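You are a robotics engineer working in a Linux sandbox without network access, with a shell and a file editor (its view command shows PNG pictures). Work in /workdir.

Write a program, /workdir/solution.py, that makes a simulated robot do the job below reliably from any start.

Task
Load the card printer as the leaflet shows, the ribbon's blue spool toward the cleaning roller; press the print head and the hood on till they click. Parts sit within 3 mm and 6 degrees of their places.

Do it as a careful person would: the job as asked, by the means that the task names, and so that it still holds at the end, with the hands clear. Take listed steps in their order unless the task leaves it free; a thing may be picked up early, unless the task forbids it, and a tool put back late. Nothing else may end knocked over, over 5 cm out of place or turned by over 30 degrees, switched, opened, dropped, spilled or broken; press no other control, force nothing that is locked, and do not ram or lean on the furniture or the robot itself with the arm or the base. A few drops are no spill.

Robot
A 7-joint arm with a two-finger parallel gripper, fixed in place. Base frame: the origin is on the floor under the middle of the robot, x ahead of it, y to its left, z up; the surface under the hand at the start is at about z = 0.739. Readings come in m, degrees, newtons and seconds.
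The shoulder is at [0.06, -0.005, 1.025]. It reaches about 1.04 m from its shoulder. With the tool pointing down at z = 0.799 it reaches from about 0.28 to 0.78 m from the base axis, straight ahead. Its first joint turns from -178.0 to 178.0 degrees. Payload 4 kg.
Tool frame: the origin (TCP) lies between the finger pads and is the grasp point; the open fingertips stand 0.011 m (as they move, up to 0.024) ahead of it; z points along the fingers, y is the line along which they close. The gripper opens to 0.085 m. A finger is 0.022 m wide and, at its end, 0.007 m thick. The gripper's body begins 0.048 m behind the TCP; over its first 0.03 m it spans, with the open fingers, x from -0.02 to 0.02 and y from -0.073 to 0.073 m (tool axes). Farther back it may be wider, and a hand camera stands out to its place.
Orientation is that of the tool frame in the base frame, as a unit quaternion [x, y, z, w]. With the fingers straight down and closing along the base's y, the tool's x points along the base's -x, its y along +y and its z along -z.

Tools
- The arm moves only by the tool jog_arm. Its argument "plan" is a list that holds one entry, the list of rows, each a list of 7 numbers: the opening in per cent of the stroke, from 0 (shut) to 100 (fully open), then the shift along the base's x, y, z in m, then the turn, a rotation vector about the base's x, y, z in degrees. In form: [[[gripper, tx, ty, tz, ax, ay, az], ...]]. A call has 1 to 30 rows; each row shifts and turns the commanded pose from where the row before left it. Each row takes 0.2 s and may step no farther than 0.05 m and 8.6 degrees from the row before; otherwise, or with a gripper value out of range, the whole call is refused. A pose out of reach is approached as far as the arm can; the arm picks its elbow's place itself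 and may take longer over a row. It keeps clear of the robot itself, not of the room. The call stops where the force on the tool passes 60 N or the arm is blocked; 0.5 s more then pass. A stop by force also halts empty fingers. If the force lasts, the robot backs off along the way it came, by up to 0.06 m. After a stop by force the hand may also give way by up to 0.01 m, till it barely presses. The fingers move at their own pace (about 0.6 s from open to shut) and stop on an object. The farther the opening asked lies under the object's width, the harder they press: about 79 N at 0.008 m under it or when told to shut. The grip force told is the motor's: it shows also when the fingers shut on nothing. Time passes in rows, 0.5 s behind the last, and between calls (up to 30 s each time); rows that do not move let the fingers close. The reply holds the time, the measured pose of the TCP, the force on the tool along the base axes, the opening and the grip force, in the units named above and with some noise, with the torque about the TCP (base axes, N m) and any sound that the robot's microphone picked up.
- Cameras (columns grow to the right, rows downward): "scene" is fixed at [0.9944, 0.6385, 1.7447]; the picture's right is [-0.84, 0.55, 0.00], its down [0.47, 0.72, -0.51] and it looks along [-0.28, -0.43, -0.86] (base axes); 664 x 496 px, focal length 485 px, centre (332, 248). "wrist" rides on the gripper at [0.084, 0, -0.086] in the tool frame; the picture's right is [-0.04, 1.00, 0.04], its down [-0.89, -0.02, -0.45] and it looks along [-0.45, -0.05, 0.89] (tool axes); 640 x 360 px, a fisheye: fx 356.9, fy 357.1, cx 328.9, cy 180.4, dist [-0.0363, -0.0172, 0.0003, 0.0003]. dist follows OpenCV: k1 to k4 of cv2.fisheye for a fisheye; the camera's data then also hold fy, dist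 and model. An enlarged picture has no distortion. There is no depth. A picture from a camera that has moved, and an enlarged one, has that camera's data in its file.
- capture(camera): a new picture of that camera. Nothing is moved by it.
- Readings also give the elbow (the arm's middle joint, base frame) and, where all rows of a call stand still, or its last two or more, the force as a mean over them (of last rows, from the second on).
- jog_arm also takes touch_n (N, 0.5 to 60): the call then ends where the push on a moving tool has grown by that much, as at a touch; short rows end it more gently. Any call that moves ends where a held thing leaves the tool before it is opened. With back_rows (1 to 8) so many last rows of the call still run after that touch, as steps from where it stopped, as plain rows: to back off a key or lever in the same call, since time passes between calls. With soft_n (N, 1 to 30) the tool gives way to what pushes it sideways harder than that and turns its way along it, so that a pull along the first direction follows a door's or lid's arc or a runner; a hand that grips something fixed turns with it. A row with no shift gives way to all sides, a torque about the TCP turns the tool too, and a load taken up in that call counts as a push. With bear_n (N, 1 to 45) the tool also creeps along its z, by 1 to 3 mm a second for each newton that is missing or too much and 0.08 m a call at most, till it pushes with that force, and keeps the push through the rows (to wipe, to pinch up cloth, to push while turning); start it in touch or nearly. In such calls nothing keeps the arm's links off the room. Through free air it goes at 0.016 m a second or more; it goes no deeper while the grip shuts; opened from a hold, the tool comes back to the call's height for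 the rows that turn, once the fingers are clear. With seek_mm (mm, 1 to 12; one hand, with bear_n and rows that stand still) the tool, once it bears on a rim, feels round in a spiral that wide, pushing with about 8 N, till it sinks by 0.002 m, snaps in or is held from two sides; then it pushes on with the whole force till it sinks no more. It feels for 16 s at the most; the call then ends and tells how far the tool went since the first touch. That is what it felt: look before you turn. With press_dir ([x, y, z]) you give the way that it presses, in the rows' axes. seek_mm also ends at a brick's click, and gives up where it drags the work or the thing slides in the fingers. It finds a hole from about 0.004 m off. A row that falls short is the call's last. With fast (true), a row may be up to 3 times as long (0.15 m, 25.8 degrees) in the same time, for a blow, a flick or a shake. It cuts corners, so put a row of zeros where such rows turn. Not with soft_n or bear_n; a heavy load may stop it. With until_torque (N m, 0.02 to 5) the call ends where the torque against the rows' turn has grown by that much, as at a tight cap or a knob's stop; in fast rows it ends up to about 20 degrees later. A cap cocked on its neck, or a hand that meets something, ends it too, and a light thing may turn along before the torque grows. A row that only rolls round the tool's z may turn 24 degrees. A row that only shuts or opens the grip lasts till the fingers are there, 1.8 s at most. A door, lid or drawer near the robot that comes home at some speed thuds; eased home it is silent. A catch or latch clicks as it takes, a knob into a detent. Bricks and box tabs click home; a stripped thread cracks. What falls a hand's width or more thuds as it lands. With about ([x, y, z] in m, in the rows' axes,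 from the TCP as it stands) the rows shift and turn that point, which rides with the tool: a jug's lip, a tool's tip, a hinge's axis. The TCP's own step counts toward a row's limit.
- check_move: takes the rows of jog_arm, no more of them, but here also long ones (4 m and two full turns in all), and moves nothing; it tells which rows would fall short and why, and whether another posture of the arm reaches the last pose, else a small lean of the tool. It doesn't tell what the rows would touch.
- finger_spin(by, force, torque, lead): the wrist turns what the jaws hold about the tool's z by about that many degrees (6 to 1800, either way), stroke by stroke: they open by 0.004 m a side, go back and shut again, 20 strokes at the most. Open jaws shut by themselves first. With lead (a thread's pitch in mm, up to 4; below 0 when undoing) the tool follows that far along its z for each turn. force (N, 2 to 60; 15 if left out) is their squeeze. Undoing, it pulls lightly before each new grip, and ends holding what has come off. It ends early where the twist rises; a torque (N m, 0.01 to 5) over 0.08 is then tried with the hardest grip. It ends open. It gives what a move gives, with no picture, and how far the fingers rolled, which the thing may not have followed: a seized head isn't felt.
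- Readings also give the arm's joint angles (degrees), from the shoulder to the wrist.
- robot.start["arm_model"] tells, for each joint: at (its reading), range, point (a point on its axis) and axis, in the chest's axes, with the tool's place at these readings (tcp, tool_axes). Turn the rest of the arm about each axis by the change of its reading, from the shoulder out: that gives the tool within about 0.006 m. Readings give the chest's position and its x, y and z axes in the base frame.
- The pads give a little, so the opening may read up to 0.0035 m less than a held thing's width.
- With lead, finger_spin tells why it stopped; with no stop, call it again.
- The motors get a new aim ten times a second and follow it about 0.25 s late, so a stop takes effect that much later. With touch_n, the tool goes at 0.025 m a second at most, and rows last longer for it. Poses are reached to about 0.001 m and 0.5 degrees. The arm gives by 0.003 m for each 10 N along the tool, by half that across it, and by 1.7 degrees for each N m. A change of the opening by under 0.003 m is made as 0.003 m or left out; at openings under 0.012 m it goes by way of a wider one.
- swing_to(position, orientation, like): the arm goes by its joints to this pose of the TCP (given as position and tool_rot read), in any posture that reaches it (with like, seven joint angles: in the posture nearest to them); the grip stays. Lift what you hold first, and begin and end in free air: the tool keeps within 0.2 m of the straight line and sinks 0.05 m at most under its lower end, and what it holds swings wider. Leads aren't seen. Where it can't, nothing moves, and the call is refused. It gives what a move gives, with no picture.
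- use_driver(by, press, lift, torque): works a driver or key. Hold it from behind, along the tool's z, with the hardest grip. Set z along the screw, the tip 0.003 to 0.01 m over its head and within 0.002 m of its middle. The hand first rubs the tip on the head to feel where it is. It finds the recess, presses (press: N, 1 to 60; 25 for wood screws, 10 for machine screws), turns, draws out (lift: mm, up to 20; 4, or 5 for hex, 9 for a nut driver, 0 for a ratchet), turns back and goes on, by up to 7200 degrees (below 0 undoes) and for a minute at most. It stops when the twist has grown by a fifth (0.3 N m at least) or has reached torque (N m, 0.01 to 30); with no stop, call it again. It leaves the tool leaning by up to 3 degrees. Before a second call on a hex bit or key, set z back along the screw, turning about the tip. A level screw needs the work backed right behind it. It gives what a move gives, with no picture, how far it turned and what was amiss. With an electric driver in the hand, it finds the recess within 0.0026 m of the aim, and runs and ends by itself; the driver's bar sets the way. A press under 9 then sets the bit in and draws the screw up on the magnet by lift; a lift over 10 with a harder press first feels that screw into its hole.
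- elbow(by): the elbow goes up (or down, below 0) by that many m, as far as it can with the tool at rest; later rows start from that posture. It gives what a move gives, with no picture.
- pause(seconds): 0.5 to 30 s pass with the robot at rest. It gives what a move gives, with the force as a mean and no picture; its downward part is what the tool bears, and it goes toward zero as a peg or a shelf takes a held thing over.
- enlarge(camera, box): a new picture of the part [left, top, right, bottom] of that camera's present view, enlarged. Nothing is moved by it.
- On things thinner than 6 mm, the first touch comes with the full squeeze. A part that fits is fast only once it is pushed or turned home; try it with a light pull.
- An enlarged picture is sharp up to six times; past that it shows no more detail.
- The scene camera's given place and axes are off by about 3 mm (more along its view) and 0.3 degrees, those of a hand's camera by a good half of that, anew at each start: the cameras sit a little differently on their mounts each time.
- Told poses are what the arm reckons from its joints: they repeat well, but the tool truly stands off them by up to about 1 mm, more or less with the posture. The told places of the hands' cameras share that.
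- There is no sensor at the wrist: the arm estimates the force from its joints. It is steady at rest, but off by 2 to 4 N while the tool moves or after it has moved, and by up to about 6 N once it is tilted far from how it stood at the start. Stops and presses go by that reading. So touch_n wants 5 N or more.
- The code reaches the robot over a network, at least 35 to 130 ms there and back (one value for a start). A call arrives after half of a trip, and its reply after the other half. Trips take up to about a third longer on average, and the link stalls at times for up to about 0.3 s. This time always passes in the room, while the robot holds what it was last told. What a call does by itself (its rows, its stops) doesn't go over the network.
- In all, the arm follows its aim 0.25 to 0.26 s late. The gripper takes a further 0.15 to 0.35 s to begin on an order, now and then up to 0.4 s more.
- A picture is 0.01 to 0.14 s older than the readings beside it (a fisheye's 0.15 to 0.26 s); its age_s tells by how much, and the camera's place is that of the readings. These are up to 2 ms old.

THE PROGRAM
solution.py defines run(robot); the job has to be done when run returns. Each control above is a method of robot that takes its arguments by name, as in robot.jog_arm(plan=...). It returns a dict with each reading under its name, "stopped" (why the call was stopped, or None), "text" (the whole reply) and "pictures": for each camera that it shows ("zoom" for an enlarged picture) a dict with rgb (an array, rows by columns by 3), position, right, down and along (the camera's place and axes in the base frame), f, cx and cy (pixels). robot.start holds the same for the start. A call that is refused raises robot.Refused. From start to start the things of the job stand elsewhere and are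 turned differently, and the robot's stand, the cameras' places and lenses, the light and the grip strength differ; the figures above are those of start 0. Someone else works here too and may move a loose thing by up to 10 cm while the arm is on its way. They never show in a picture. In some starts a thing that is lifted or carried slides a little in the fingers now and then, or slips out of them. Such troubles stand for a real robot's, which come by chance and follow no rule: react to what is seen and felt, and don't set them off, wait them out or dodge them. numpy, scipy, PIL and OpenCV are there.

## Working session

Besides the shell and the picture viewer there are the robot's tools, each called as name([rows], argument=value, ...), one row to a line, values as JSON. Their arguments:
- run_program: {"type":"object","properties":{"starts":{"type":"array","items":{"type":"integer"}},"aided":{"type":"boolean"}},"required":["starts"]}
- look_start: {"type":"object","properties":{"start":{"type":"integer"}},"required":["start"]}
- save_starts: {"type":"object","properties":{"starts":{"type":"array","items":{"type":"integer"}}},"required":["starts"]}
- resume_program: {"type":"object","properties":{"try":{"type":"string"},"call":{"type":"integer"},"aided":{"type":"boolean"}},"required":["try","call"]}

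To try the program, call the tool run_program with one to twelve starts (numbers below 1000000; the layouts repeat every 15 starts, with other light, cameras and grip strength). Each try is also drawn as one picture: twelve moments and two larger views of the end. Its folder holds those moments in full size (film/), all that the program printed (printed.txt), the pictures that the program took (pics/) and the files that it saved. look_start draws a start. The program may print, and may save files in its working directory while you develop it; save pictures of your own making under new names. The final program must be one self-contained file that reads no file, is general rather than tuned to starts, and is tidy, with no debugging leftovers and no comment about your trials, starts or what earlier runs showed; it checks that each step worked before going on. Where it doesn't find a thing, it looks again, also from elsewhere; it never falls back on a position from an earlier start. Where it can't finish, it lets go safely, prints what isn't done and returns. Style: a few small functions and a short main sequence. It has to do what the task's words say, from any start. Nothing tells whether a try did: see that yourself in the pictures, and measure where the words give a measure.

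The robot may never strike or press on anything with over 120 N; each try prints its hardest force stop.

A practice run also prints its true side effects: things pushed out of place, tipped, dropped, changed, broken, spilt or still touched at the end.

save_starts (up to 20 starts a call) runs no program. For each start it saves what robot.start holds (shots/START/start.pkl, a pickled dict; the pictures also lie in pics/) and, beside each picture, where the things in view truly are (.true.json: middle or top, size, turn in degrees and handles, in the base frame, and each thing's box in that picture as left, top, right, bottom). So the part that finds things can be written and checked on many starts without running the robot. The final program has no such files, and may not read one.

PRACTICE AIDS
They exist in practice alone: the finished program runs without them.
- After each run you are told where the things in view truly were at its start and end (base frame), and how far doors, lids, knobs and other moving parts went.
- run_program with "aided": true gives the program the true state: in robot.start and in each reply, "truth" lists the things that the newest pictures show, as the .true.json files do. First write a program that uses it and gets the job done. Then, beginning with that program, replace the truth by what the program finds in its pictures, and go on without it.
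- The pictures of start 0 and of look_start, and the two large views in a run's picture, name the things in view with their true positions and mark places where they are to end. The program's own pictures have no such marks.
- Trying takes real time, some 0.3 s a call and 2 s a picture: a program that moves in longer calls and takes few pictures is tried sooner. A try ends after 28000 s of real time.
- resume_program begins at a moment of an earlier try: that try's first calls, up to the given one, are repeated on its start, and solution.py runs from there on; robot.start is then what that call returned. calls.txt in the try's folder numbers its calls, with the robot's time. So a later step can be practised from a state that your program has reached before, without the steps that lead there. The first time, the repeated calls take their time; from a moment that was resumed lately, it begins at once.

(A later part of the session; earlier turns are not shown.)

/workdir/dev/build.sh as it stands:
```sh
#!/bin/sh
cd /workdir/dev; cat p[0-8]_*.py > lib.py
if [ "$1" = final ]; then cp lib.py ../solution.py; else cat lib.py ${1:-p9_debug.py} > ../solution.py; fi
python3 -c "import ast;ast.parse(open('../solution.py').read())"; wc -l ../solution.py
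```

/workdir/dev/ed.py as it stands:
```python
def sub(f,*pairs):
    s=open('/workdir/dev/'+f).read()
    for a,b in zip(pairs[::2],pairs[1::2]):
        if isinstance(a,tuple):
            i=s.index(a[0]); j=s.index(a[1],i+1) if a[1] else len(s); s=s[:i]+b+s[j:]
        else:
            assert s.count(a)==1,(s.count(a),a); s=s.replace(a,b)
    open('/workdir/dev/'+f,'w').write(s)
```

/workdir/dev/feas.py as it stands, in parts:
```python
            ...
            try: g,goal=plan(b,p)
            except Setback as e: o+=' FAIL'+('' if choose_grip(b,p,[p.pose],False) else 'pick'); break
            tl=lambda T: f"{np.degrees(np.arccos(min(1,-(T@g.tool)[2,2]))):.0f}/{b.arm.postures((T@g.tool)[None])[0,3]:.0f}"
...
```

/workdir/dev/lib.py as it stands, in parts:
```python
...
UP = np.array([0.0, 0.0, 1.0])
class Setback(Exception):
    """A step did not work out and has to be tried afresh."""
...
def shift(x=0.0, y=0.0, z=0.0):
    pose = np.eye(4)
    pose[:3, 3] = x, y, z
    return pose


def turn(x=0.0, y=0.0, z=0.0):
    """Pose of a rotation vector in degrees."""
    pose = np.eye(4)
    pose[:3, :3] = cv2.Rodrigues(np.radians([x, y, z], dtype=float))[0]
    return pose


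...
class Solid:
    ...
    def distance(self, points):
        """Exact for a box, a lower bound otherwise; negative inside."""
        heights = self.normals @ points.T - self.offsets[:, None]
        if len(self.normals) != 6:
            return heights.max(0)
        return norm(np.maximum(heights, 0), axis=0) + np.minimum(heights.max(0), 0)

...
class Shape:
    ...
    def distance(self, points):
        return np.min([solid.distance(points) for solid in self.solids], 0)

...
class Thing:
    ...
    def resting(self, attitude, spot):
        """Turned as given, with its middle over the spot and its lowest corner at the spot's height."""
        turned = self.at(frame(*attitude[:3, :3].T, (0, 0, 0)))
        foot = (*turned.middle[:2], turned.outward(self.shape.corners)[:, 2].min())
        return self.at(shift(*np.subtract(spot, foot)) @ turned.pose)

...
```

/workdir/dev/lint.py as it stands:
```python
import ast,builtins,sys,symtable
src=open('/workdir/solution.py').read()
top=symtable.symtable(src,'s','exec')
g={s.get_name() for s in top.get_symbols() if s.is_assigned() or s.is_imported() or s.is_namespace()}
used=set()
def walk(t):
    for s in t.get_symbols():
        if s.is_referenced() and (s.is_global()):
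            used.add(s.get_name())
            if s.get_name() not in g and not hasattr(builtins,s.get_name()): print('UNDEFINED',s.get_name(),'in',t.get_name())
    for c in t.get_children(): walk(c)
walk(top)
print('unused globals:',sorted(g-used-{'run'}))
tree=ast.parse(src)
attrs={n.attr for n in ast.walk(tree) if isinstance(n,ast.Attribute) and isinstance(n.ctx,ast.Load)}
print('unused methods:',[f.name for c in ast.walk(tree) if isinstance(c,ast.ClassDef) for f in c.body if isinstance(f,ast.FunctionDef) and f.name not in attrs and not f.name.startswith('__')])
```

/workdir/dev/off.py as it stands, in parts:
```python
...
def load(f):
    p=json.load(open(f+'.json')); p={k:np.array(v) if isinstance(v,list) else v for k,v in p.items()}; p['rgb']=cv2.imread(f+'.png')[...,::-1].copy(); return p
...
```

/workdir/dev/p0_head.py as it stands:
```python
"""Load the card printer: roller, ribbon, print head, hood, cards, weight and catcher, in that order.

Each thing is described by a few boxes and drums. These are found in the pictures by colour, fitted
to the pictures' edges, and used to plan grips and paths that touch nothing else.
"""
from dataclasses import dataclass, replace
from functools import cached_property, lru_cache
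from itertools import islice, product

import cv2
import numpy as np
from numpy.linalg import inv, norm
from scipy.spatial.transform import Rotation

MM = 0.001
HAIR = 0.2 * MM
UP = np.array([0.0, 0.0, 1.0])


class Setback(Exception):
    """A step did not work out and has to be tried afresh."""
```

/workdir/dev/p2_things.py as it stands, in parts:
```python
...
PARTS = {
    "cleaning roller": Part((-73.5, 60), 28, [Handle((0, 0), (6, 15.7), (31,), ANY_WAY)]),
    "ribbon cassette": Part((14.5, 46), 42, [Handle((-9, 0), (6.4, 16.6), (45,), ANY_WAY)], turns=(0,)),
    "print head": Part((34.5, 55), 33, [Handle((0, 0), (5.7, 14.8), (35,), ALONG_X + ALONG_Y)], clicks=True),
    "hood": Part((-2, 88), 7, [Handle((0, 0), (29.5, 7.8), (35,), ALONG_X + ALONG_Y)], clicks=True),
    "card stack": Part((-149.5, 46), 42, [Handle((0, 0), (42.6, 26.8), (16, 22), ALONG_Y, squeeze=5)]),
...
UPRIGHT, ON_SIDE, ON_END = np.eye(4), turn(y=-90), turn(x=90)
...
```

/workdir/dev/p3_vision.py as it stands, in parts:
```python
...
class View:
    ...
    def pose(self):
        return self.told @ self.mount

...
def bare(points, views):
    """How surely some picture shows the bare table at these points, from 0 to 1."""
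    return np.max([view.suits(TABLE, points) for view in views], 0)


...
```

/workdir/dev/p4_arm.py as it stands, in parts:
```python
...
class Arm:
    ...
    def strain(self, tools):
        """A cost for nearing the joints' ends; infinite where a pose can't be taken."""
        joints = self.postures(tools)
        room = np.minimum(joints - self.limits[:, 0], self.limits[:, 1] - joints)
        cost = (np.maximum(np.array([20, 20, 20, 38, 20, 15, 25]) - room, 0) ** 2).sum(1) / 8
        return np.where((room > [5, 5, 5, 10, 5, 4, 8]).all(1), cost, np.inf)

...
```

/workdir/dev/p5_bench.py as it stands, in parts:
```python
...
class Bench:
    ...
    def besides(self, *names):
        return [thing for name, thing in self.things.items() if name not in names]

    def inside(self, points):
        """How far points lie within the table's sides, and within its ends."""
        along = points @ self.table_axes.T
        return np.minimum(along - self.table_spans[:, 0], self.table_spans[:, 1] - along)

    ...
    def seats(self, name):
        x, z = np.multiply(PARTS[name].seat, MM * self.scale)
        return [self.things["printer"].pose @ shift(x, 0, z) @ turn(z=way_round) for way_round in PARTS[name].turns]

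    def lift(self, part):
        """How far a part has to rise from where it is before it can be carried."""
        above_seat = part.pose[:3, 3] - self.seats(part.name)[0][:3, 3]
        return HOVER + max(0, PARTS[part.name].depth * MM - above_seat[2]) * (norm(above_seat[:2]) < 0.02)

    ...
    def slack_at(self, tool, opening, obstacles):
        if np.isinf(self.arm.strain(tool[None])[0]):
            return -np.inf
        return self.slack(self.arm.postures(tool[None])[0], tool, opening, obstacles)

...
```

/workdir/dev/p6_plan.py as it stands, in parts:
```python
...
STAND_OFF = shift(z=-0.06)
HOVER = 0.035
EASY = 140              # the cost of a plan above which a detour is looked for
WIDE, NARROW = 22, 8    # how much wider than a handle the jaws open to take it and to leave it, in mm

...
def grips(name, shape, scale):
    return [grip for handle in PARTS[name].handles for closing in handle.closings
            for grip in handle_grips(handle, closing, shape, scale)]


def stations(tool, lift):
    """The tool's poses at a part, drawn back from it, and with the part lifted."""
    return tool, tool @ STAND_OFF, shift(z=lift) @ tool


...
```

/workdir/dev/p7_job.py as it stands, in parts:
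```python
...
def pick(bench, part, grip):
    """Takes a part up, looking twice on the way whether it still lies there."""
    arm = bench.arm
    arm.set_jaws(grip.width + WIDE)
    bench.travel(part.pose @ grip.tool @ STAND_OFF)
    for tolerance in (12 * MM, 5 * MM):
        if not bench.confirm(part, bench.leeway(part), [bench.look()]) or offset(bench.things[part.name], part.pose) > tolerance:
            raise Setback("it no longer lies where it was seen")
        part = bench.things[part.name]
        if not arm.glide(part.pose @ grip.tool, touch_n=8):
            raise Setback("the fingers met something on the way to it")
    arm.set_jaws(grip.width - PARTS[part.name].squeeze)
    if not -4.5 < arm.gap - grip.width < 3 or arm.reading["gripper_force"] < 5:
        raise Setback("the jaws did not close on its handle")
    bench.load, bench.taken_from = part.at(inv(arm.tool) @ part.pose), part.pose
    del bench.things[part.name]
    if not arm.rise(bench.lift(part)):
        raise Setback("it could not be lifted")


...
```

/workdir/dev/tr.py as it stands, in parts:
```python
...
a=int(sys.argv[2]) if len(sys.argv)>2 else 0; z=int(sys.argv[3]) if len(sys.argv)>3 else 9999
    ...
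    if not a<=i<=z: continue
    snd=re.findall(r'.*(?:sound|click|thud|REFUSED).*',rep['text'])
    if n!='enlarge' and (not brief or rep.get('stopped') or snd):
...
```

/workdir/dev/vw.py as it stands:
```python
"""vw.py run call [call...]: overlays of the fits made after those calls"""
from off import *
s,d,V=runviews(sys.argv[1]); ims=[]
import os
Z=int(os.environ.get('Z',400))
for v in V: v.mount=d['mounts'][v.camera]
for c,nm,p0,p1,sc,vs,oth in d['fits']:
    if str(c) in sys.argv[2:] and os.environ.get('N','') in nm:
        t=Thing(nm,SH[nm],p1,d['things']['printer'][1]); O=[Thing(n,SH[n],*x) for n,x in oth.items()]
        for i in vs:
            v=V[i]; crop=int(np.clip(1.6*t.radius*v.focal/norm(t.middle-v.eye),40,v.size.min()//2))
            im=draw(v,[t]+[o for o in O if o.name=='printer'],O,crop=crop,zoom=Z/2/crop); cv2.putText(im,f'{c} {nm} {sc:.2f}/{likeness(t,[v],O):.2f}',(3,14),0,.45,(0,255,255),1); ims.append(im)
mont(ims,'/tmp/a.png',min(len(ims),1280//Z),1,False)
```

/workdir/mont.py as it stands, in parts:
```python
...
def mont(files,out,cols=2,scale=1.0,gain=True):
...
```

```bash
cd /workdir/dev && python3 - <<'E'
from ed import sub
sub('p6_plan.py',('def stations(',None),'''class Place:
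    """A part in one pose, with the cost of going on from there and of using each grip there."""

    def __init__(self, bench, part, gape, onward=0.0, exact=False):
        self.bench, self.part, self.gape, self.checked = bench, part, gape, {}
        self.grips = grips(part.name, part.shape, part.scale)
        tools = part.pose @ np.array([grip.tool for grip in self.grips])
        self.stations = np.array([tools, tools @ STAND_OFF, shift(z=bench.lift(part)) @ tools])
        tilts = np.degrees(np.arccos(-tools[:, 2, 2].clip(-1, 1)))
        usable = (tilts < 82) & [not (exact and grip.skew) for grip in self.grips]
        strains = np.mean([bench.arm.strain(station) for station in self.stations], 0)
        self.efforts, self.onward = np.where(usable, strains + (tilts / 8) ** 2, np.inf), onward

    def allows(self, i):
        """Whether the hand has room for that grip: at the part, drawn back from it, and with the part lifted."""
        if i not in self.checked:
            (at, drawn_back, lifted), others = self.stations[:, i], self.bench.besides(self.part.name)
            self.checked[i] = all(self.bench.slack_at(tool, self.grips[i].width + gape, obstacles) > 0 for tool, gape, obstacles in (
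                (at, 4, [*others, self.part]), (at, self.gape, [*others, self.part]), (drawn_back, self.gape, others), (lifted, 0, others)))
        return self.checked[i]


def best_move(start, ends):
    """The cheapest way to take a part from one place to one of the others: its cost, grip and end."""
    costs = np.array([end.onward + end.efforts for end in ends]) + start.efforts + [grip.cost for grip in start.grips]
    for end, i in np.c_[np.unravel_index(costs.argsort(None)[:np.isfinite(costs).sum()], costs.shape)]:
        if ends[end].allows(i) and start.allows(i):
            return costs[end, i], start.grips[i], ends[end].part.pose
    return np.inf, None, None


def free_spots(bench, part):
    """Spots on the bare table where a part could be set down, the handiest first."""
    spots = bench.spots(0.02)
    disc = (part.radius + 0.015) * np.array([turn(z=angle)[:3, 0] * share for angle in range(0, 360, 20) for share in (0.5, 1)])
    room = np.min([bench.inside(spots).min(1), *(other.distance(spots + 0.02 * UP, 0.2) for other in bench.besides(part.name))], 0)
    vacant = (bare(spots[:, None] + disc, bench.overview) > 0.3) | (norm(spots[:, None] + disc - part.middle, axis=-1) < part.radius)
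    costs = abs(norm((spots - bench.arm.shoulder)[:, :2], axis=1) - 0.55) + norm(spots - part.middle, axis=1) / 4 - room
    costs[(room < part.radius + 0.015) | (vacant.mean(1) < 0.9)] = np.inf
    while np.isfinite(costs.min()):
        spot = spots[costs.argmin()]
        costs[norm(spots - spot, axis=1) < 0.08] = np.inf
        yield spot


def plan(bench, part):
    """A grip and a goal for a part: its seat or, where no good grip gets it there, a place to take it up anew."""
    start = Place(bench, part, WIDE)
    ends = [Place(bench, part.resting(seat @ turn(x=lean), seat[:3, 3]), NARROW, 20 * abs(lean), exact=True)
            for seat in bench.seats(part.name) for lean in PARTS[part.name].leans]
    cost, grip, goal = best_move(start, ends)
    for count, spot in enumerate(islice(free_spots(bench, part), 8)):
        if cost < EASY + count * DETOUR:
            break
        for attitude in [UPRIGHT] + [part.pose] * bool(part.pose[2, 2] < 0.9):
            stops = [Place(bench, part.resting(turn(z=yaw) @ attitude, spot), WIDE) for yaw in range(0, 360, 30)]
            for stop in stops:
                stop.onward = DETOUR + best_move(stop, ends)[0]
            ends += stops
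        cost, grip, goal = best_move(start, ends)
    if not grip:
        raise Setback("it can't be reached")
    return grip, goal


''','EASY = 140              # the cost of a plan above which a detour is looked for\n','EASY, DETOUR = 120, 70  # the cost of a plan that needs no second thought, and that of setting a part down on the way\n')
sub('p7_job.py','PARTS[part.name].squeeze','grip.squeeze')
E
./build.sh; python3 lint.py; sed -i "s/+('' if choose_grip(b,p,\[p.pose\],False) else 'pick')//" feas.py
export OMP_NUM_THREADS=1 OPENBLAS_NUM_THREADS=1; (timeout 570 python3 feas.py 1 5 8 > /tmp/f1 2>&1 &  timeout 570 python3 feas.py 11 10 > /tmp/f2 2>&1; wait); cat /tmp/f1 /tmp/f2
```

```text
1133 ../solution.py
unused globals: ['json', 'time']
unused methods: []
1 10s roller w11 c13 10/44>10/67 | ssette w12 c12 10/47>10/81 w12 c9 0/80>0/47 | t head w28 c35 38/68>50/88 w28 c19 0/78>0/45 | hood w15 c9 0/88>0/44 |  stack w50 c9 0/80>0/50 | weight w21 c25 0/96>0/48 | atcher w2 c73 25/31>25/75
5 16s roller w11 c12 5/41>5/67 | ssette w12 c9 0/82>0/58 | t head w28 c23 2/116>2/82 w28 c32 43/62>45/88 | hood w56 c14 10/42>10/69 |  stack w51 c10 5/77>5/82 | weight w21 c22 0/104>0/84 | atcher w57 c17 10/65>10/38
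8 11s roller w11 c10 0/61>0/82 | ssette w31 c20 20/37>20/63 | t head w28 c43 7/36>7/84 w28 c35 58/51>30/46 | hood w15 c9 0/53>0/75 |  stack w50 c9 0/103>0/88 | weight w20 c25 0/36>0/87 | atcher w55 c9 0/92>0/60
11 11s roller w11 c12 5/43>5/64 | ssette w12 c21 55/32>55/90 w12 c11 5/81>5/52 | t head w28 c26 18/108>70/68 w28 c20 5/84>5/42 | hood w15 c10 5/67>5/48 |  stack w50 c10 5/48>5/64 | weight w21 c30 15/37>15/74 | atcher w56 c20 15/103>15/31
10 19s roller w12 c9 0/103>0/56 | ssette w36 c74SKEW 65/26>65/59 w13 c11 10/69>10/47 | t head w30 c19 8/130>80/72 w30 c19 10/85>10/41 | hood w16 c9 5/47>5/41 |  stack w55 c8 0/71>0/73 | weight w22 c28 35/38>35/96 | atcher w61 c51 25/110>26/27
```

run_program(starts=[3,12])

```text
start 3: the program ran to its end; ended at 338 s after 160 calls; force stops 0; side effects: cp head is still touched; picture: runs/012_start3/film.png
truly, at the start (base frame, m): cleaning roller middle [0.698, -0.286, 0.77], turned 78.0 degrees; ribbon cassette middle [0.762, 0.323, 0.778], turned 7.0 degrees; blank card stack middle [0.473, 0.026, 0.764], turned 113.0 degrees; card weight middle [0.626, -0.387, 0.759], turned 178.0 degrees; card catcher middle [0.639, 0.369, 0.763], turned 95.0 degrees; print head middle [0.52, -0.29, 0.754], turned 38.0 degrees; printer hood middle [0.384, 0.267, 0.774], turned -58.0 degrees; card printer leaflet middle [0.301, -0.127, 0.885], turned 88.0 degrees; card printer middle [0.634, -0.032, 0.792], turned 100.0 degrees
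truly, at the end (base frame, m): cleaning roller middle [0.645, -0.085, 0.83], turned -80.0 degrees; ribbon cassette middle [0.629, 0.003, 0.824], turned 100.0 degrees; blank card stack middle [0.473, 0.026, 0.764], turned 113.0 degrees; card weight middle [0.626, -0.387, 0.759], turned 178.0 degrees; card catcher middle [0.639, 0.369, 0.763], turned 95.0 degrees; print head middle [0.629, 0.002, 0.885], turned -80.0 degrees; printer hood middle [0.384, 0.267, 0.774], turned -58.0 degrees; card printer middle [0.632, -0.012, 0.792], turned 100.0 degrees; card printer leaflet middle [0.301, -0.127, 0.885], turned 88.0 degrees; print head rest middle [0.498, -0.367, 0.754], turned 86.0 degrees
print head: it met something above its place

start 12: the program ran to its end; ended at 297 s after 151 calls; force stops 0; side effects: the hand isn't clear of cp ribbon; picture: runs/012_start12/film.png
truly, at the start (base frame, m): cleaning roller middle [0.464, 0.076, 0.772], turned -83.0 degrees; ribbon cassette middle [0.791, -0.339, 0.78], turned -74.0 degrees; blank card stack middle [0.636, -0.388, 0.767], turned -18.0 degrees; card weight middle [0.457, 0.293, 0.762], turned 5.0 degrees; card catcher middle [0.68, 0.162, 0.766], turned 34.0 degrees; print head middle [0.734, 0.366, 0.758], turned 13.0 degrees; printer hood middle [0.476, -0.522, 0.776], turned 180.0 degrees
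truly, at the end (base frame, m): cleaning roller middle [0.616, -0.058, 0.828], turned -95.0 degrees; ribbon cassette middle [0.609, -0.14, 0.823], turned -95.0 degrees; blank card stack middle [0.636, -0.388, 0.767], turned -18.0 degrees; card weight middle [0.457, 0.293, 0.762], turned 5.0 degrees; card catcher middle [0.68, 0.162, 0.766], turned 34.0 degrees; print head middle [0.608, -0.158, 0.826], turned -95.0 degrees; printer hood middle [0.476, -0.522, 0.776], turned 180.0 degrees; card printer middle [0.61, -0.126, 0.793], turned -95.0 degrees; card printer leaflet middle [0.913, 0.017, 0.879], turned -89.0 degrees; print head rest middle [0.692, 0.263, 0.772], turned -89.0 degrees
print head: it no longer lies where it was seen
```

```bash
cd /workdir/dev; python3 tr.py 012_start3;  python3 tr.py 012_start12
```

```text
   38 PLAN cleaning roller w32 c19 tilt 10>10 goal [ 0.65 -0.1 0.81]
   fit cleaning roller [16] 0.42 [-0.0 -0.2 0.0] [-0.1 0.0 0.1]
   69 PLAN ribbon cassette w33 c17 tilt 15>15 goal [ 0.63 -0.02 0.79]
   98 PLAN print head w30 c32 tilt 43>45 goal [0.63 0. 0.8 ]
120 glide<put [-0.2 -0.6 -39.7] g18 [626.3 18.8 870.8] F[-1.2 -1.6 -0.1] gap30.4/52 stopped in row 15: the force on the tool changed by as much 
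   143 PLAN print head w30 c17 tilt 3>0 goal [0.63 0. 0.8 ]
160 glide<put [-1.4 1.4 -19.7] g18 [629.5 0.1 916.4] F[-1.2 -0.6 0.8] gap30.4/51 stopped in row 2: the force on the tool changed by as much a
   38 PLAN cleaning roller w11 c10 tilt 0>0 goal [ 0.61 -0.06 0.81]
   67 PLAN ribbon cassette w12 c13 tilt 25>25 goal [ 0.61 -0.14 0.79]
   96 PLAN print head w28 c37 tilt 43>45 goal [ 0.61 -0.16 0.8 ]
109 swing<travel<put   REFUSED it found no way there; nothing moved
122 glide<put [-0.6 -0.3 -40.0] g16 [605.8 -175.5 863.7] F[-0.5 -1.0 -2.7] gap28.1/22 stopped in row 15: the force on the tool changed by as much 
   145 PLAN print head w28 c19 tilt 5>0 goal [ 0.61 -0.16 0.8 ]
```

```bash
cd /workdir/dev && python3 tr.py 012_start3 51 66 | cut -c1-170; python3 tr.py 012_start3 82 95 | cut -c1-170; python3 tr.py 012_start3 112 143 | cut -c1-170; python3 - <<'E'
import pickle,numpy as np
d=pickle.load(open('../runs/012_start3/log.pkl','rb'))
print(d['calls'][119][2]['text'])
E
```

```text
51 swing<travel<put  [649.0 -101.2 924.5] F[0.0 0.2 0.4] gap32.4/52 
52 settle<travel [0.0 0.0 0.0] g20 [648.9 -101.0 924.7] F[0.0 0.3 0.5] gap32.4/51 
   fit cleaning roller [17, 18] 0.71 [0.7 0.2 -0.4] [1.0 0.1 -0.2]
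   54 SIGHT in hand [-0.13 0.48 0.9 ] [-0.2 1.17 0.1 ] move [ -1.52 -0.66 -62.86] [-1.35 0.12 0.28]
55 glide<put [-1.5 -0.7 -17.4] g20 [646.8 -102.2 907.2] F[-0.7 -1.5 1.2] gap32.4/52 
56 glide<put [0.6 0.5 -12.4] g20 [647.4 -101.2 895.1] F[-0.4 -0.3 1.7] gap32.4/52 
   fit cleaning roller [19, 20] 0.73 [0.3 0.2 0.7] [-0.2 0.1 0.0]
   58 SIGHT in hand [0.11 0.24 0.05] [-0.12 0.09 -0.18] move [ 0.08 -0.49 -33.41] [-0.21 -0.02 -0.16]
59 glide<put [0.1 -0.5 -1.4] g20 [647.9 -102.0 893.5] F[-0.5 0.8 2.2] gap32.4/52 
60 glide<put [-0.4 0.3 -34.8] g20 [648.2 -101.8 861.7] F[0.1 -0.3 5.9] gap32.4/52 
61 ease<let_go [0.8 -0.3 2.9] g20 [648.2 -101.8 861.8] F[1.3 -0.1 1.8] gap32.4/52 
62 settle<set_jaws [0.0 0.0 0.0] g42 [649.0 -102.3 861.7] F[0.4 -0.2 1.2] gap42.9/0 
63 glide<let_go [2.4 -9.0 59.3] g42 [651.1 -111.2 920.8] F[-1.0 -0.6 0.7] gap42.9/0 
   fit cleaning roller [21, 22] 0.79 [-1.1 -0.4 -0.0] [0.9 1.2 -0.7]
66 swing<travel<look_down_on  [729.0 309.9 967.4] F[0.9 0.2 1.4] gap42.9/0 
   fit ribbon cassette [27, 28] 0.59 [1.0 0.3 -2.5] [0.7 0.7 0.2]
   83 SIGHT in hand [-0.71 0.81 3.47] [0.49 1.1 0.02] move [ -2.29 -0.2 -74.41] [-1.04 -0.56 -0.03]
84 glide<put [-2.3 -0.2 -14.9] g21 [632.1 -26.6 923.9] F[-0.9 -1.4 0.4] gap34.3/52 
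85 glide<put [0.5 -0.0 -12.4] g21 [633.4 -26.7 911.0] F[1.3 0.0 -0.2] gap34.3/52 
   fit ribbon cassette [29, 30] 0.63 [-0.3 0.2 0.7] [0.1 0.3 0.1]
   87 SIGHT in hand [ 0.23 -0.36 -0.19] [ 0.11 0.07 -0.09] move [ -0.66 -0.23 -46.57] [ 0.26 -0.28 -0.1 ]
88 glide<put [-0.7 -0.2 -0.6] g21 [632.9 -27.1 910.9] F[0.1 1.3 -2.0] gap34.3/52 
89 glide<put [-0.2 0.2 -49.5] g21 [633.1 -27.0 863.9] F[0.2 -0.2 6.6] gap34.3/52 
90 ease<let_go [1.0 -0.0 2.7] g21 [632.8 -27.0 864.0] F[0.5 -0.4 1.4] gap34.3/52 
91 settle<set_jaws [0.0 0.0 0.0] g44 [632.9 -27.3 864.0] F[-0.3 1.1 0.2] gap44.5/0 
92 glide<let_go [2.0 -13.9 58.3] g44 [635.2 -41.5 922.6] F[0.4 -0.3 1.4] gap44.5/0 
   fit ribbon cassette [31, 32] 0.63 [0.2 0.1 1.4] [0.2 -0.1 -0.4]
95 swing<travel<look_down_on  [490.9 -273.5 942.9] F[-0.2 1.1 0.7] gap44.5/0 
112 settle<travel [0.0 0.0 0.0] g18 [624.9 20.3 927.8] F[-1.5 -1.4 -2.7] gap30.4/52 
   fit print head [37, 38] 0.70 [2.5 -7.5 -0.6] [-6.8 -1.4 0.6]
   114 SIGHT in hand [-5.13 1.24 5.94] [-0.44 -7.45 -0.36] move [ 0.59 -0.93 -64.71] [ 7.49 1.61 -0.35]
115 glide<put [0.6 -0.9 -14.2] g18 [626.1 19.2 913.2] F[0.6 -0.1 -2.4] gap30.4/52 
116 glide<put [-0.6 0.2 -12.1] g18 [625.3 18.8 901.2] F[-3.6 -0.8 -2.0] gap30.4/51 
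   fit print head [39, 40] 0.64 [-0.2 -0.4 0.3] [-1.0 0.2 -0.8]
   118 SIGHT in hand [-0.38 -0.14 -0.05] [ 0.28 -0.72 0.2 ] move [ 0.3 -0.17 -38.16] [0.68 0.04 0.33]
119 glide<put [0.3 -0.2 -1.2] g18 [625.8 19.2 899.7] F[-3.1 -1.1 -1.1] gap30.4/52 
120 glide<put [-0.2 -0.6 -39.7] g18 [626.3 18.8 870.8] F[-1.2 -1.6 -0.1] gap30.4/52 stopped in row 15: the force on the tool changed by as much 
121 glide<rise [0.0 0.0 -2.0] g18 [626.3 18.8 870.8] F[-1.8 -1.5 2.1] gap30.4/52 
122 glide<rise [0.0 0.0 -2.0] g18 [626.3 18.9 870.8] F[-2.7 -1.5 5.5] gap30.4/52 
123 glide<rise [0.0 0.0 -2.0] g18 [626.3 19.0 870.7] F[-3.6 -1.4 8.7] gap30.4/52 
124 glide<rise [0.0 0.0 -2.0] g18 [626.3 19.1 870.7] F[-4.4 -1.3 11.9] gap30.4/52 
125 glide<rise [0.0 0.0 -2.0] g18 [626.2 19.1 870.6] F[-6.3 -1.7 15.4] gap30.4/52 
126 glide<rise [0.0 0.0 -2.0] g18 [626.0 19.2 870.3] F[-6.5 -0.8 18.2] gap30.4/52 
127 glide<rise [0.0 0.0 -2.0] g18 [625.6 19.4 869.9] F[-7.1 -0.3 21.2] gap30.4/52 
128 glide<rise [0.0 0.0 -2.0] g18 [625.5 19.4 869.8] F[-10.8 0.7 26.0] gap30.4/52 
129 glide<rise [0.0 0.0 -2.0] g18 [625.5 19.4 869.6] F[-10.9 0.6 27.4] gap30.4/52 
130 glide<rise [0.0 0.0 -2.0] g18 [625.4 19.4 869.4] F[-12.1 0.7 30.1] gap30.4/52 
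131 glide<rise [0.0 0.0 -2.0] g18 [625.7 19.3 869.2] F[-13.8 0.3 32.4] gap30.4/52 
132 glide<rise [0.0 0.0 -2.0] g18 [625.6 19.3 869.0] F[-14.4 0.8 36.2] gap30.4/52 
133 glide<rise [0.0 0.0 -2.0] g18 [625.6 19.3 868.9] F[-15.8 0.6 39.1] gap30.4/51 
134 glide<rise [0.0 0.0 -2.0] g18 [627.0 19.0 860.9] F[-10.9 0.3 28.3] gap30.4/52 
135 ease<let_go [0.7 0.2 18.1] g18 [627.1 18.5 861.1] F[-2.8 -2.6 -0.1] gap30.4/52 
136 settle<set_jaws [0.0 0.0 0.0] g40 [627.3 19.1 860.7] F[-3.1 -1.5 -0.2] gap40.6/0 
137 glide<let_go [-6.8 35.8 47.7] g40 [620.2 55.4 908.5] F[-1.5 -2.4 -0.3] gap40.6/0 
   fit print head [41, 42] 0.72 [-1.3 0.7 2.2] [-1.4 1.1 -2.1]
140 swing<travel<look_down_on  [595.5 3.3 1018.1] F[-2.4 -1.3 -0.6] gap40.6/0 
141 settle<travel [0.0 0.0 0.0] g40 [595.5 3.5 1018.2] F[-2.5 -1.2 -0.5] gap40.6/0 
   fit print head [43, 44] 0.61 [-0.2 -0.6 0.3] [0.5 0.0 2.8]
   fit card catcher [43, 44] 0.74 [-0.3 0.3 0.0] [0.0 -0.0 0.0]
   fit card stack [43, 44] 0.88 [-0.5 0.1 0.0] [-0.0 0.0 2.0]
   fit card weight [43, 44] 0.71 [0.5 0.1 0.1] [-0.0 -0.0 0.1]
   fit head rest [43, 44] 0.75 [0.7 0.1 0.0] [-0.0 0.0 -0.2]
   143 PLAN print head w30 c17 tilt 3>0 goal [0.63 0. 0.8 ]
t: 272.9
position: [0.6263, 0.0188, 0.8708]
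tool_rot: [0.605, 0.729, -0.203, 0.248]
wrist_force: [-1.2, -1.6, -0.1]
torque: [0.11, 0.03, 0.15]
finger_gap: 0.0304
gripper_force: 51.7
joint angles: [20.2, 48.6, -1.2, 77.8, 41.3, 67.6, 58.4]
elbow: [0.358, 0.1041, 1.3029]
joints allow a turn about the tool's z of: [300.0, -130.0]
chest position: [-0.0002, -0.0, 1.025]
chest axes: [[1.0, 0.0, 0.0], [0.0, 1.0, 0.0], [0.0, 0.0, 1.0]]
stopped in row 15: the force on the tool changed by as much as was asked; the commanded pose now lies on the row's line, as far along as the tool got
```

```bash
cd /workdir/dev && python3 tr.py 012_start12 118 151 | cut -c1-150
```

```text
118 glide<put [-0.0 -0.2 -12.5] g16 [604.8 -176.3 895.4] F[-0.5 -1.2 -3.8] gap28.1/22 
   fit print head [39, 40] 0.58 [-0.2 -1.3 0.1] [-0.9 0.1 0.3]
   120 SIGHT in hand [ 0.42 0.02 -0.6 ] [-0.22 0.19 -0.06] move [ 0.32 0.55 -38.2 ] [0.29 0.28 0.1 ]
121 glide<put [0.3 0.6 -1.2] g16 [605.7 -175.4 894.2] F[-0.9 -2.0 -3.8] gap28.1/22 
122 glide<put [-0.6 -0.3 -40.0] g16 [605.8 -175.5 863.7] F[-0.5 -1.0 -2.7] gap28.1/22 stopped in row 15: the force on the tool changed by as much 
123 glide<rise [0.0 0.0 -2.0] g16 [605.8 -175.5 863.7] F[-0.6 -0.7 -0.3] gap28.1/22 
124 glide<rise [0.0 0.0 -2.0] g16 [605.8 -175.6 863.7] F[-1.2 -0.8 2.8] gap28.1/22 
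125 glide<rise [0.0 0.0 -2.0] g16 [605.8 -175.7 863.6] F[-2.0 -0.7 5.7] gap28.1/22 
126 glide<rise [0.0 0.0 -2.0] g16 [605.8 -175.8 863.5] F[-2.9 -0.6 8.7] gap28.1/22 
127 glide<rise [0.0 0.0 -2.0] g16 [605.7 -175.9 863.4] F[-4.0 -0.5 11.8] gap28.1/21 
128 glide<rise [0.0 0.0 -2.0] g16 [605.3 -176.1 862.9] F[-5.4 -0.6 14.4] gap28.1/22 
129 glide<rise [0.0 0.0 -2.0] g16 [605.2 -176.0 862.1] F[-9.5 -1.0 19.3] gap28.1/22 
130 glide<rise [0.0 0.0 -2.0] g16 [605.2 -175.9 861.9] F[-9.8 -0.9 21.7] gap28.1/22 
131 glide<rise [0.0 0.0 -2.0] g16 [606.1 -175.9 855.6] F[-5.7 -1.5 14.2] gap28.1/22 
132 glide<rise [0.0 0.0 -2.0] g16 [606.1 -175.9 855.5] F[-5.2 -0.8 16.2] gap28.1/22 
133 glide<rise [0.0 0.0 -2.0] g16 [606.2 -175.9 855.5] F[-5.3 -1.2 20.4] gap28.1/22 
134 glide<rise [0.0 0.0 -2.0] g16 [606.2 -175.9 855.4] F[-5.4 -1.4 23.3] gap28.1/22 
135 glide<rise [0.0 0.0 -2.0] g16 [606.2 -175.9 855.4] F[-7.3 -0.2 24.8] gap28.1/22 
136 glide<rise [0.0 0.0 -2.0] g16 [606.2 -176.0 855.4] F[-8.1 -0.1 27.9] gap28.1/22 
137 ease<let_go [0.4 -0.5 19.7] g16 [606.2 -175.8 855.5] F[-2.7 -0.7 0.1] gap28.1/22 
138 settle<set_jaws [0.0 0.0 0.0] g38 [606.4 -176.0 855.7] F[0.3 -1.8 -1.3] gap38.2/0 
139 glide<let_go [-4.2 -42.9 41.8] g38 [602.4 -218.7 897.7] F[0.6 -0.6 -2.4] gap38.2/0 
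   fit print head [41, 42] 0.79 [0.5 0.5 1.7] [3.5 -1.1 -1.2]
142 swing<travel<look_down_on  [570.8 -142.3 1016.1] F[1.0 -1.5 0.4] gap38.2/0 
143 settle<travel [0.0 0.0 0.0] g38 [571.0 -142.6 1016.3] F[1.0 -1.5 0.4] gap38.2/0 
   fit print head [43, 44] 0.66 [-0.9 -0.0 -0.0] [0.1 0.6 1.0]
   fit card catcher [43, 44] 0.56 [-0.2 0.1 0.0] [-0.0 -0.0 0.1]
   fit card stack [43, 44] 0.90 [0.2 0.7 -0.0] [-0.0 -0.0 0.2]
   145 PLAN print head w28 c19 tilt 5>0 goal [ 0.61 -0.16 0.8 ]
146 settle<set_jaws [0.0 0.0 0.0] g50 [571.0 -142.6 1016.3] F[1.0 -1.5 0.4] gap49.5/0 
147 swing<travel<pick  [606.7 -166.7 916.1] F[0.0 -0.8 0.1] gap49.5/0 
148 settle<travel [0.0 0.0 0.0] g50 [606.7 -166.7 916.3] F[0.0 -0.8 0.0] gap49.5/0 
   fit print head [45] 0.72 [-0.3 -3.1 3.9] [-2.4 0.7 -0.2]
150 glide<pick [0.5 3.4 -55.7] g50 [607.0 -162.6 860.8] F[-0.2 -0.5 0.1] gap49.5/0 
   fit print head [46] 0.69 [1.1 2.8 -3.6] [-0.6 -0.8 -0.6]
```

```bash
cd /workdir/dev && python3 tr.py 012_start3 149 160 | cut -c1-170; python3 - <<'E'
import pickle,numpy as np
for s in (3,12):
    d=pickle.load(open(f'../runs/012_start{s}/log.pkl','rb'))
    from collections import Counter
    print(Counter(k for c in d['calls'] for k in c[2]))
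    print(Counter(l.split(':')[0][:50] for c in d['calls'] for l in c[2]['text'].split('\n')))
E
Z=420 N=head python3 vw.py 012_start3 118 139; cp /tmp/a.png /tmp/b.png; python3 - <<'E'
from u import *
import glob
fs=sorted(glob.glob('../runs/012_start3/pics/*zoom.png')); gs=sorted(glob.glob('../runs/012_start12/pics/*zoom.png'))
mont([fs[39],fs[41],fs[42],gs[39],gs[45],gs[42]],'/tmp/a.png',3,.8)
E
```

```text
   fit print head [46] 0.70 [0.4 -0.7 -1.0] [0.8 -0.4 -0.3]
150 glide<pick [0.0 -1.3 -0.8] g52 [630.6 1.6 858.6] F[-1.4 -1.0 1.3] gap51.5/0 
151 settle<set_jaws [0.0 0.0 0.0] g18 [630.2 1.7 858.6] F[-1.4 -0.1 1.2] gap30.4/52 
152 glide<rise [0.0 0.0 68.3] g18 [629.7 1.2 925.2] F[-1.0 -0.6 -13.8] gap30.4/52 
153 swing<travel<put  [637.2 0.5 985.7] F[-1.3 0.0 -1.1] gap30.4/52 
154 swing<travel<put  [635.5 5.4 986.4] F[-1.0 -0.8 -0.1] gap30.4/52 
155 swing<travel<put  [628.0 5.7 926.9] F[-0.1 -1.1 0.1] gap30.4/52 
156 settle<travel [0.0 0.0 0.0] g18 [627.9 5.6 926.4] F[0.4 -0.6 0.0] gap30.4/52 
   fit print head [47, 48] 0.61 [2.5 -9.1 1.2] [-12.1 -2.7 0.2]
   158 SIGHT in hand [ 9.32 -0.83 -1. ] [ 0.3 12.45 -0.23] move [ 0.38 -4.49 -67.7 ] [12.1 2.8 -0.29]
159 glide<put [0.4 -4.5 -17.2] g18 [629.7 -0.3 916.4] F[-0.5 -0.8 8.2] gap30.4/52 
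160 glide<put [-1.4 1.4 -19.7] g18 [629.5 0.1 916.4] F[-1.2 -0.6 0.8] gap30.4/51 stopped in row 2: the force on the tool changed by as much a
Counter({'stopped': 160, 'text': 160, 't': 111, 'position': 111, 'tool_rot': 111, 'wrist_force': 111, 'torque': 111, 'finger_gap': 111, 'gripper_force': 111, 'joint angles': 111, 'elbow': 111, 'chest position': 111, 'chest axes': 111, "joints allow a turn about the tool's z of": 80, 'mean force': 75, '0.84 times; it has an f, cx and cy of its own': 31, '1.00 times; it has an f, cx and cy of its own': 2, '3.91 times; it has an f, cx and cy of its own': 2, '3.97 times; it has an f, cx and cy of its own': 2, 'heard': 2, '0.42 times; it has an f, cx and cy of its own': 1, '2.18 times; it has an f, cx and cy of its own': 1, '2.22 times; it has an f, cx and cy of its own': 1, '4.12 times; it has an f, cx and cy of its own': 1, '1.58 times; it has an f, cx and cy of its own': 1, '3.69 times; it has an f, cx and cy of its own': 1, '3.75 times; it has an f, cx and cy of its own': 1, '2.33 times; it has an f, cx and cy of its own': 1, '3.65 times; it has an f, cx and cy of its own': 1, '3.73 times; it has an f, cx and cy of its own': 1, 'stopped in row 15': 1, '1.84 times; it has an f, cx and cy of its own': 1, '3.67 times; it has an f, cx and cy of its own': 1, 'stopped in row 2': 1})
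Counter({'t': 111, 'position': 111, 'tool_rot': 111, 'wrist_force': 111, 'torque': 111, 'finger_gap': 111, 'gripper_force': 111, 'joint angles': 111, 'elbow': 111, 'chest position': 111, 'chest axes': 111, "joints allow a turn about the tool's z of": 80, 'mean force': 75, '0.84 times; it has an f, cx and cy of its own': 31, '1.00 times; it has an f, cx and cy of its own': 2, '3.91 times; it has an f, cx and cy of its own': 2, '3.97 times; it has an f, cx and cy of its own': 2, 'heard': 2, '0.42 times; it has an f, cx and cy of its own': 1, '2.18 times; it has an f, cx and cy of its own': 1, '2.22 times; it has an f, cx and cy of its own': 1, '4.12 times; it has an f, cx and cy of its own': 1, '1.58 times; it has an f, cx and cy of its own': 1, '3.69 times; it has an f, cx and cy of its own': 1, '3.75 times; it has an f, cx and cy of its own': 1, '2.33 times; it has an f, cx and cy of its own': 1, '3.65 times; it has an f, cx and cy of its own': 1, '3.73 times; it has an f, cx and cy of its own': 1, 'stopped in row 15': 1, '1.84 times; it has an f, cx and cy of its own': 1, '3.67 times; it has an f, cx and cy of its own': 1, 'stopped in row 2': 1})
Counter({'text': 151, 'stopped': 150, 't': 103, 'position': 103, 'tool_rot': 103, 'wrist_force': 103, 'torque': 103, 'finger_gap': 103, 'gripper_force': 103, 'joint angles': 103, 'elbow': 103, 'chest position': 103, 'chest axes': 103, "joints allow a turn about the tool's z of": 74, 'mean force': 70, '0.89 times; it has an f, cx and cy of its own': 30, '1.00 times; it has an f, cx and cy of its own': 2, '7.06 times; it has an f, cx and cy of its own': 2, '7.19 times; it has an f, cx and cy of its own': 2, '3.37 times; it has an f, cx and cy of its own': 2, '6.92 times; it has an f, cx and cy of its own': 2, '6.89 times; it has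 an f, cx and cy of its own': 2, '0.42 times; it has an f, cx and cy of its own': 1, '3.91 times; it has an f, cx and cy of its own': 1, '3.57 times; it has an f, cx and cy of its own': 1, '4.03 times; it has an f, cx and cy of its own': 1, 'stopped in row 15': 1, 'heard': 1, '7.09 times; it has an f, cx and cy of its own': 1})
Counter({'t': 103, 'position': 103, 'tool_rot': 103, 'wrist_force': 103, 'torque': 103, 'finger_gap': 103, 'gripper_force': 103, 'joint angles': 103, 'elbow': 103, 'chest position': 103, 'chest axes': 103, "joints allow a turn about the tool's z of": 74, 'mean force': 70, '0.89 times; it has an f, cx and cy of its own': 30, '1.00 times; it has an f, cx and cy of its own': 2, '7.06 times; it has an f, cx and cy of its own': 2, '7.19 times; it has an f, cx and cy of its own': 2, '3.37 times; it has an f, cx and cy of its own': 2, '6.92 times; it has an f, cx and cy of its own': 2, '6.89 times; it has an f, cx and cy of its own': 2, '0.42 times; it has an f, cx and cy of its own': 1, '3.91 times; it has an f, cx and cy of its own': 1, '3.57 times; it has an f, cx and cy of its own': 1, '4.03 times; it has an f, cx and cy of its own': 1, 'REFUSED it found no way there; nothing moved': 1, 'stopped in row 15': 1, 'heard': 1, '7.09 times; it has an f, cx and cy of its own': 1})
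```

View /tmp/a.png

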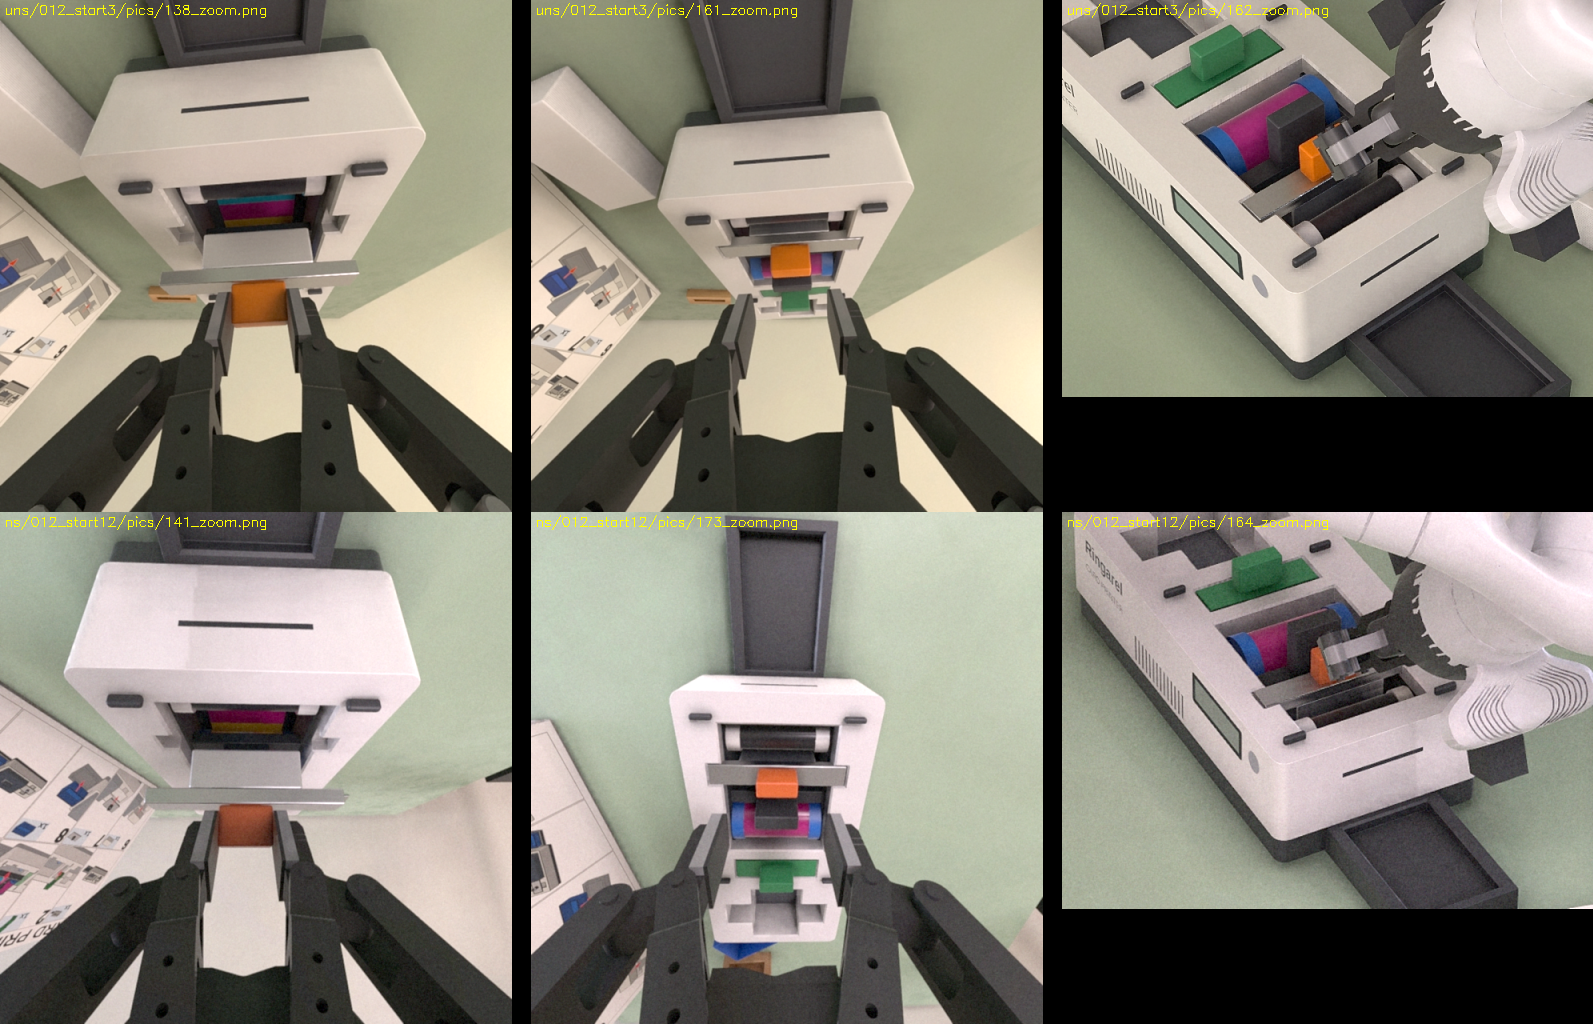

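```bash
cd /workdir/dev && sed -i 's/(?:sound|click|thud|REFUSED)/(?:heard|REFUSED)/' tr.py; python3 tr.py 012_start3 | grep heard;  python3 tr.py 012_start12 | grep heard; python3 - <<'E'
import pickle,numpy as np
d=pickle.load(open(f'../runs/012_start12/log.pkl','rb'))
print([repr(c[2]['heard']) for c in d['calls'] if 'heard' in c[2]], d['calls'][130][2]['mean force'])
print(d['calls'][107][2]['joint angles'],np.round(d['calls'][108][1]['like']))
E
```

```text
134 glide<rise [0.0 0.0 -2.0] g18 [627.0 19.0 860.9] F[-10.9 0.3 28.3] gap30.4/52  heard: snap
153 swing<travel<put  [637.2 0.5 985.7] F[-1.3 0.0 -1.1] gap30.4/52  heard: pop
131 glide<rise [0.0 0.0 -2.0] g16 [606.1 -175.9 855.6] F[-5.7 -1.5 14.2] gap28.1/22  heard: snap
["'snap'"] [-5.45, -1.66, 14.43]
[40.0, 46.9, 8.2, 87.5, -90.1, -9.6, 69.1] [  2.  50.   4.  68. -63.  44.   7.]
```

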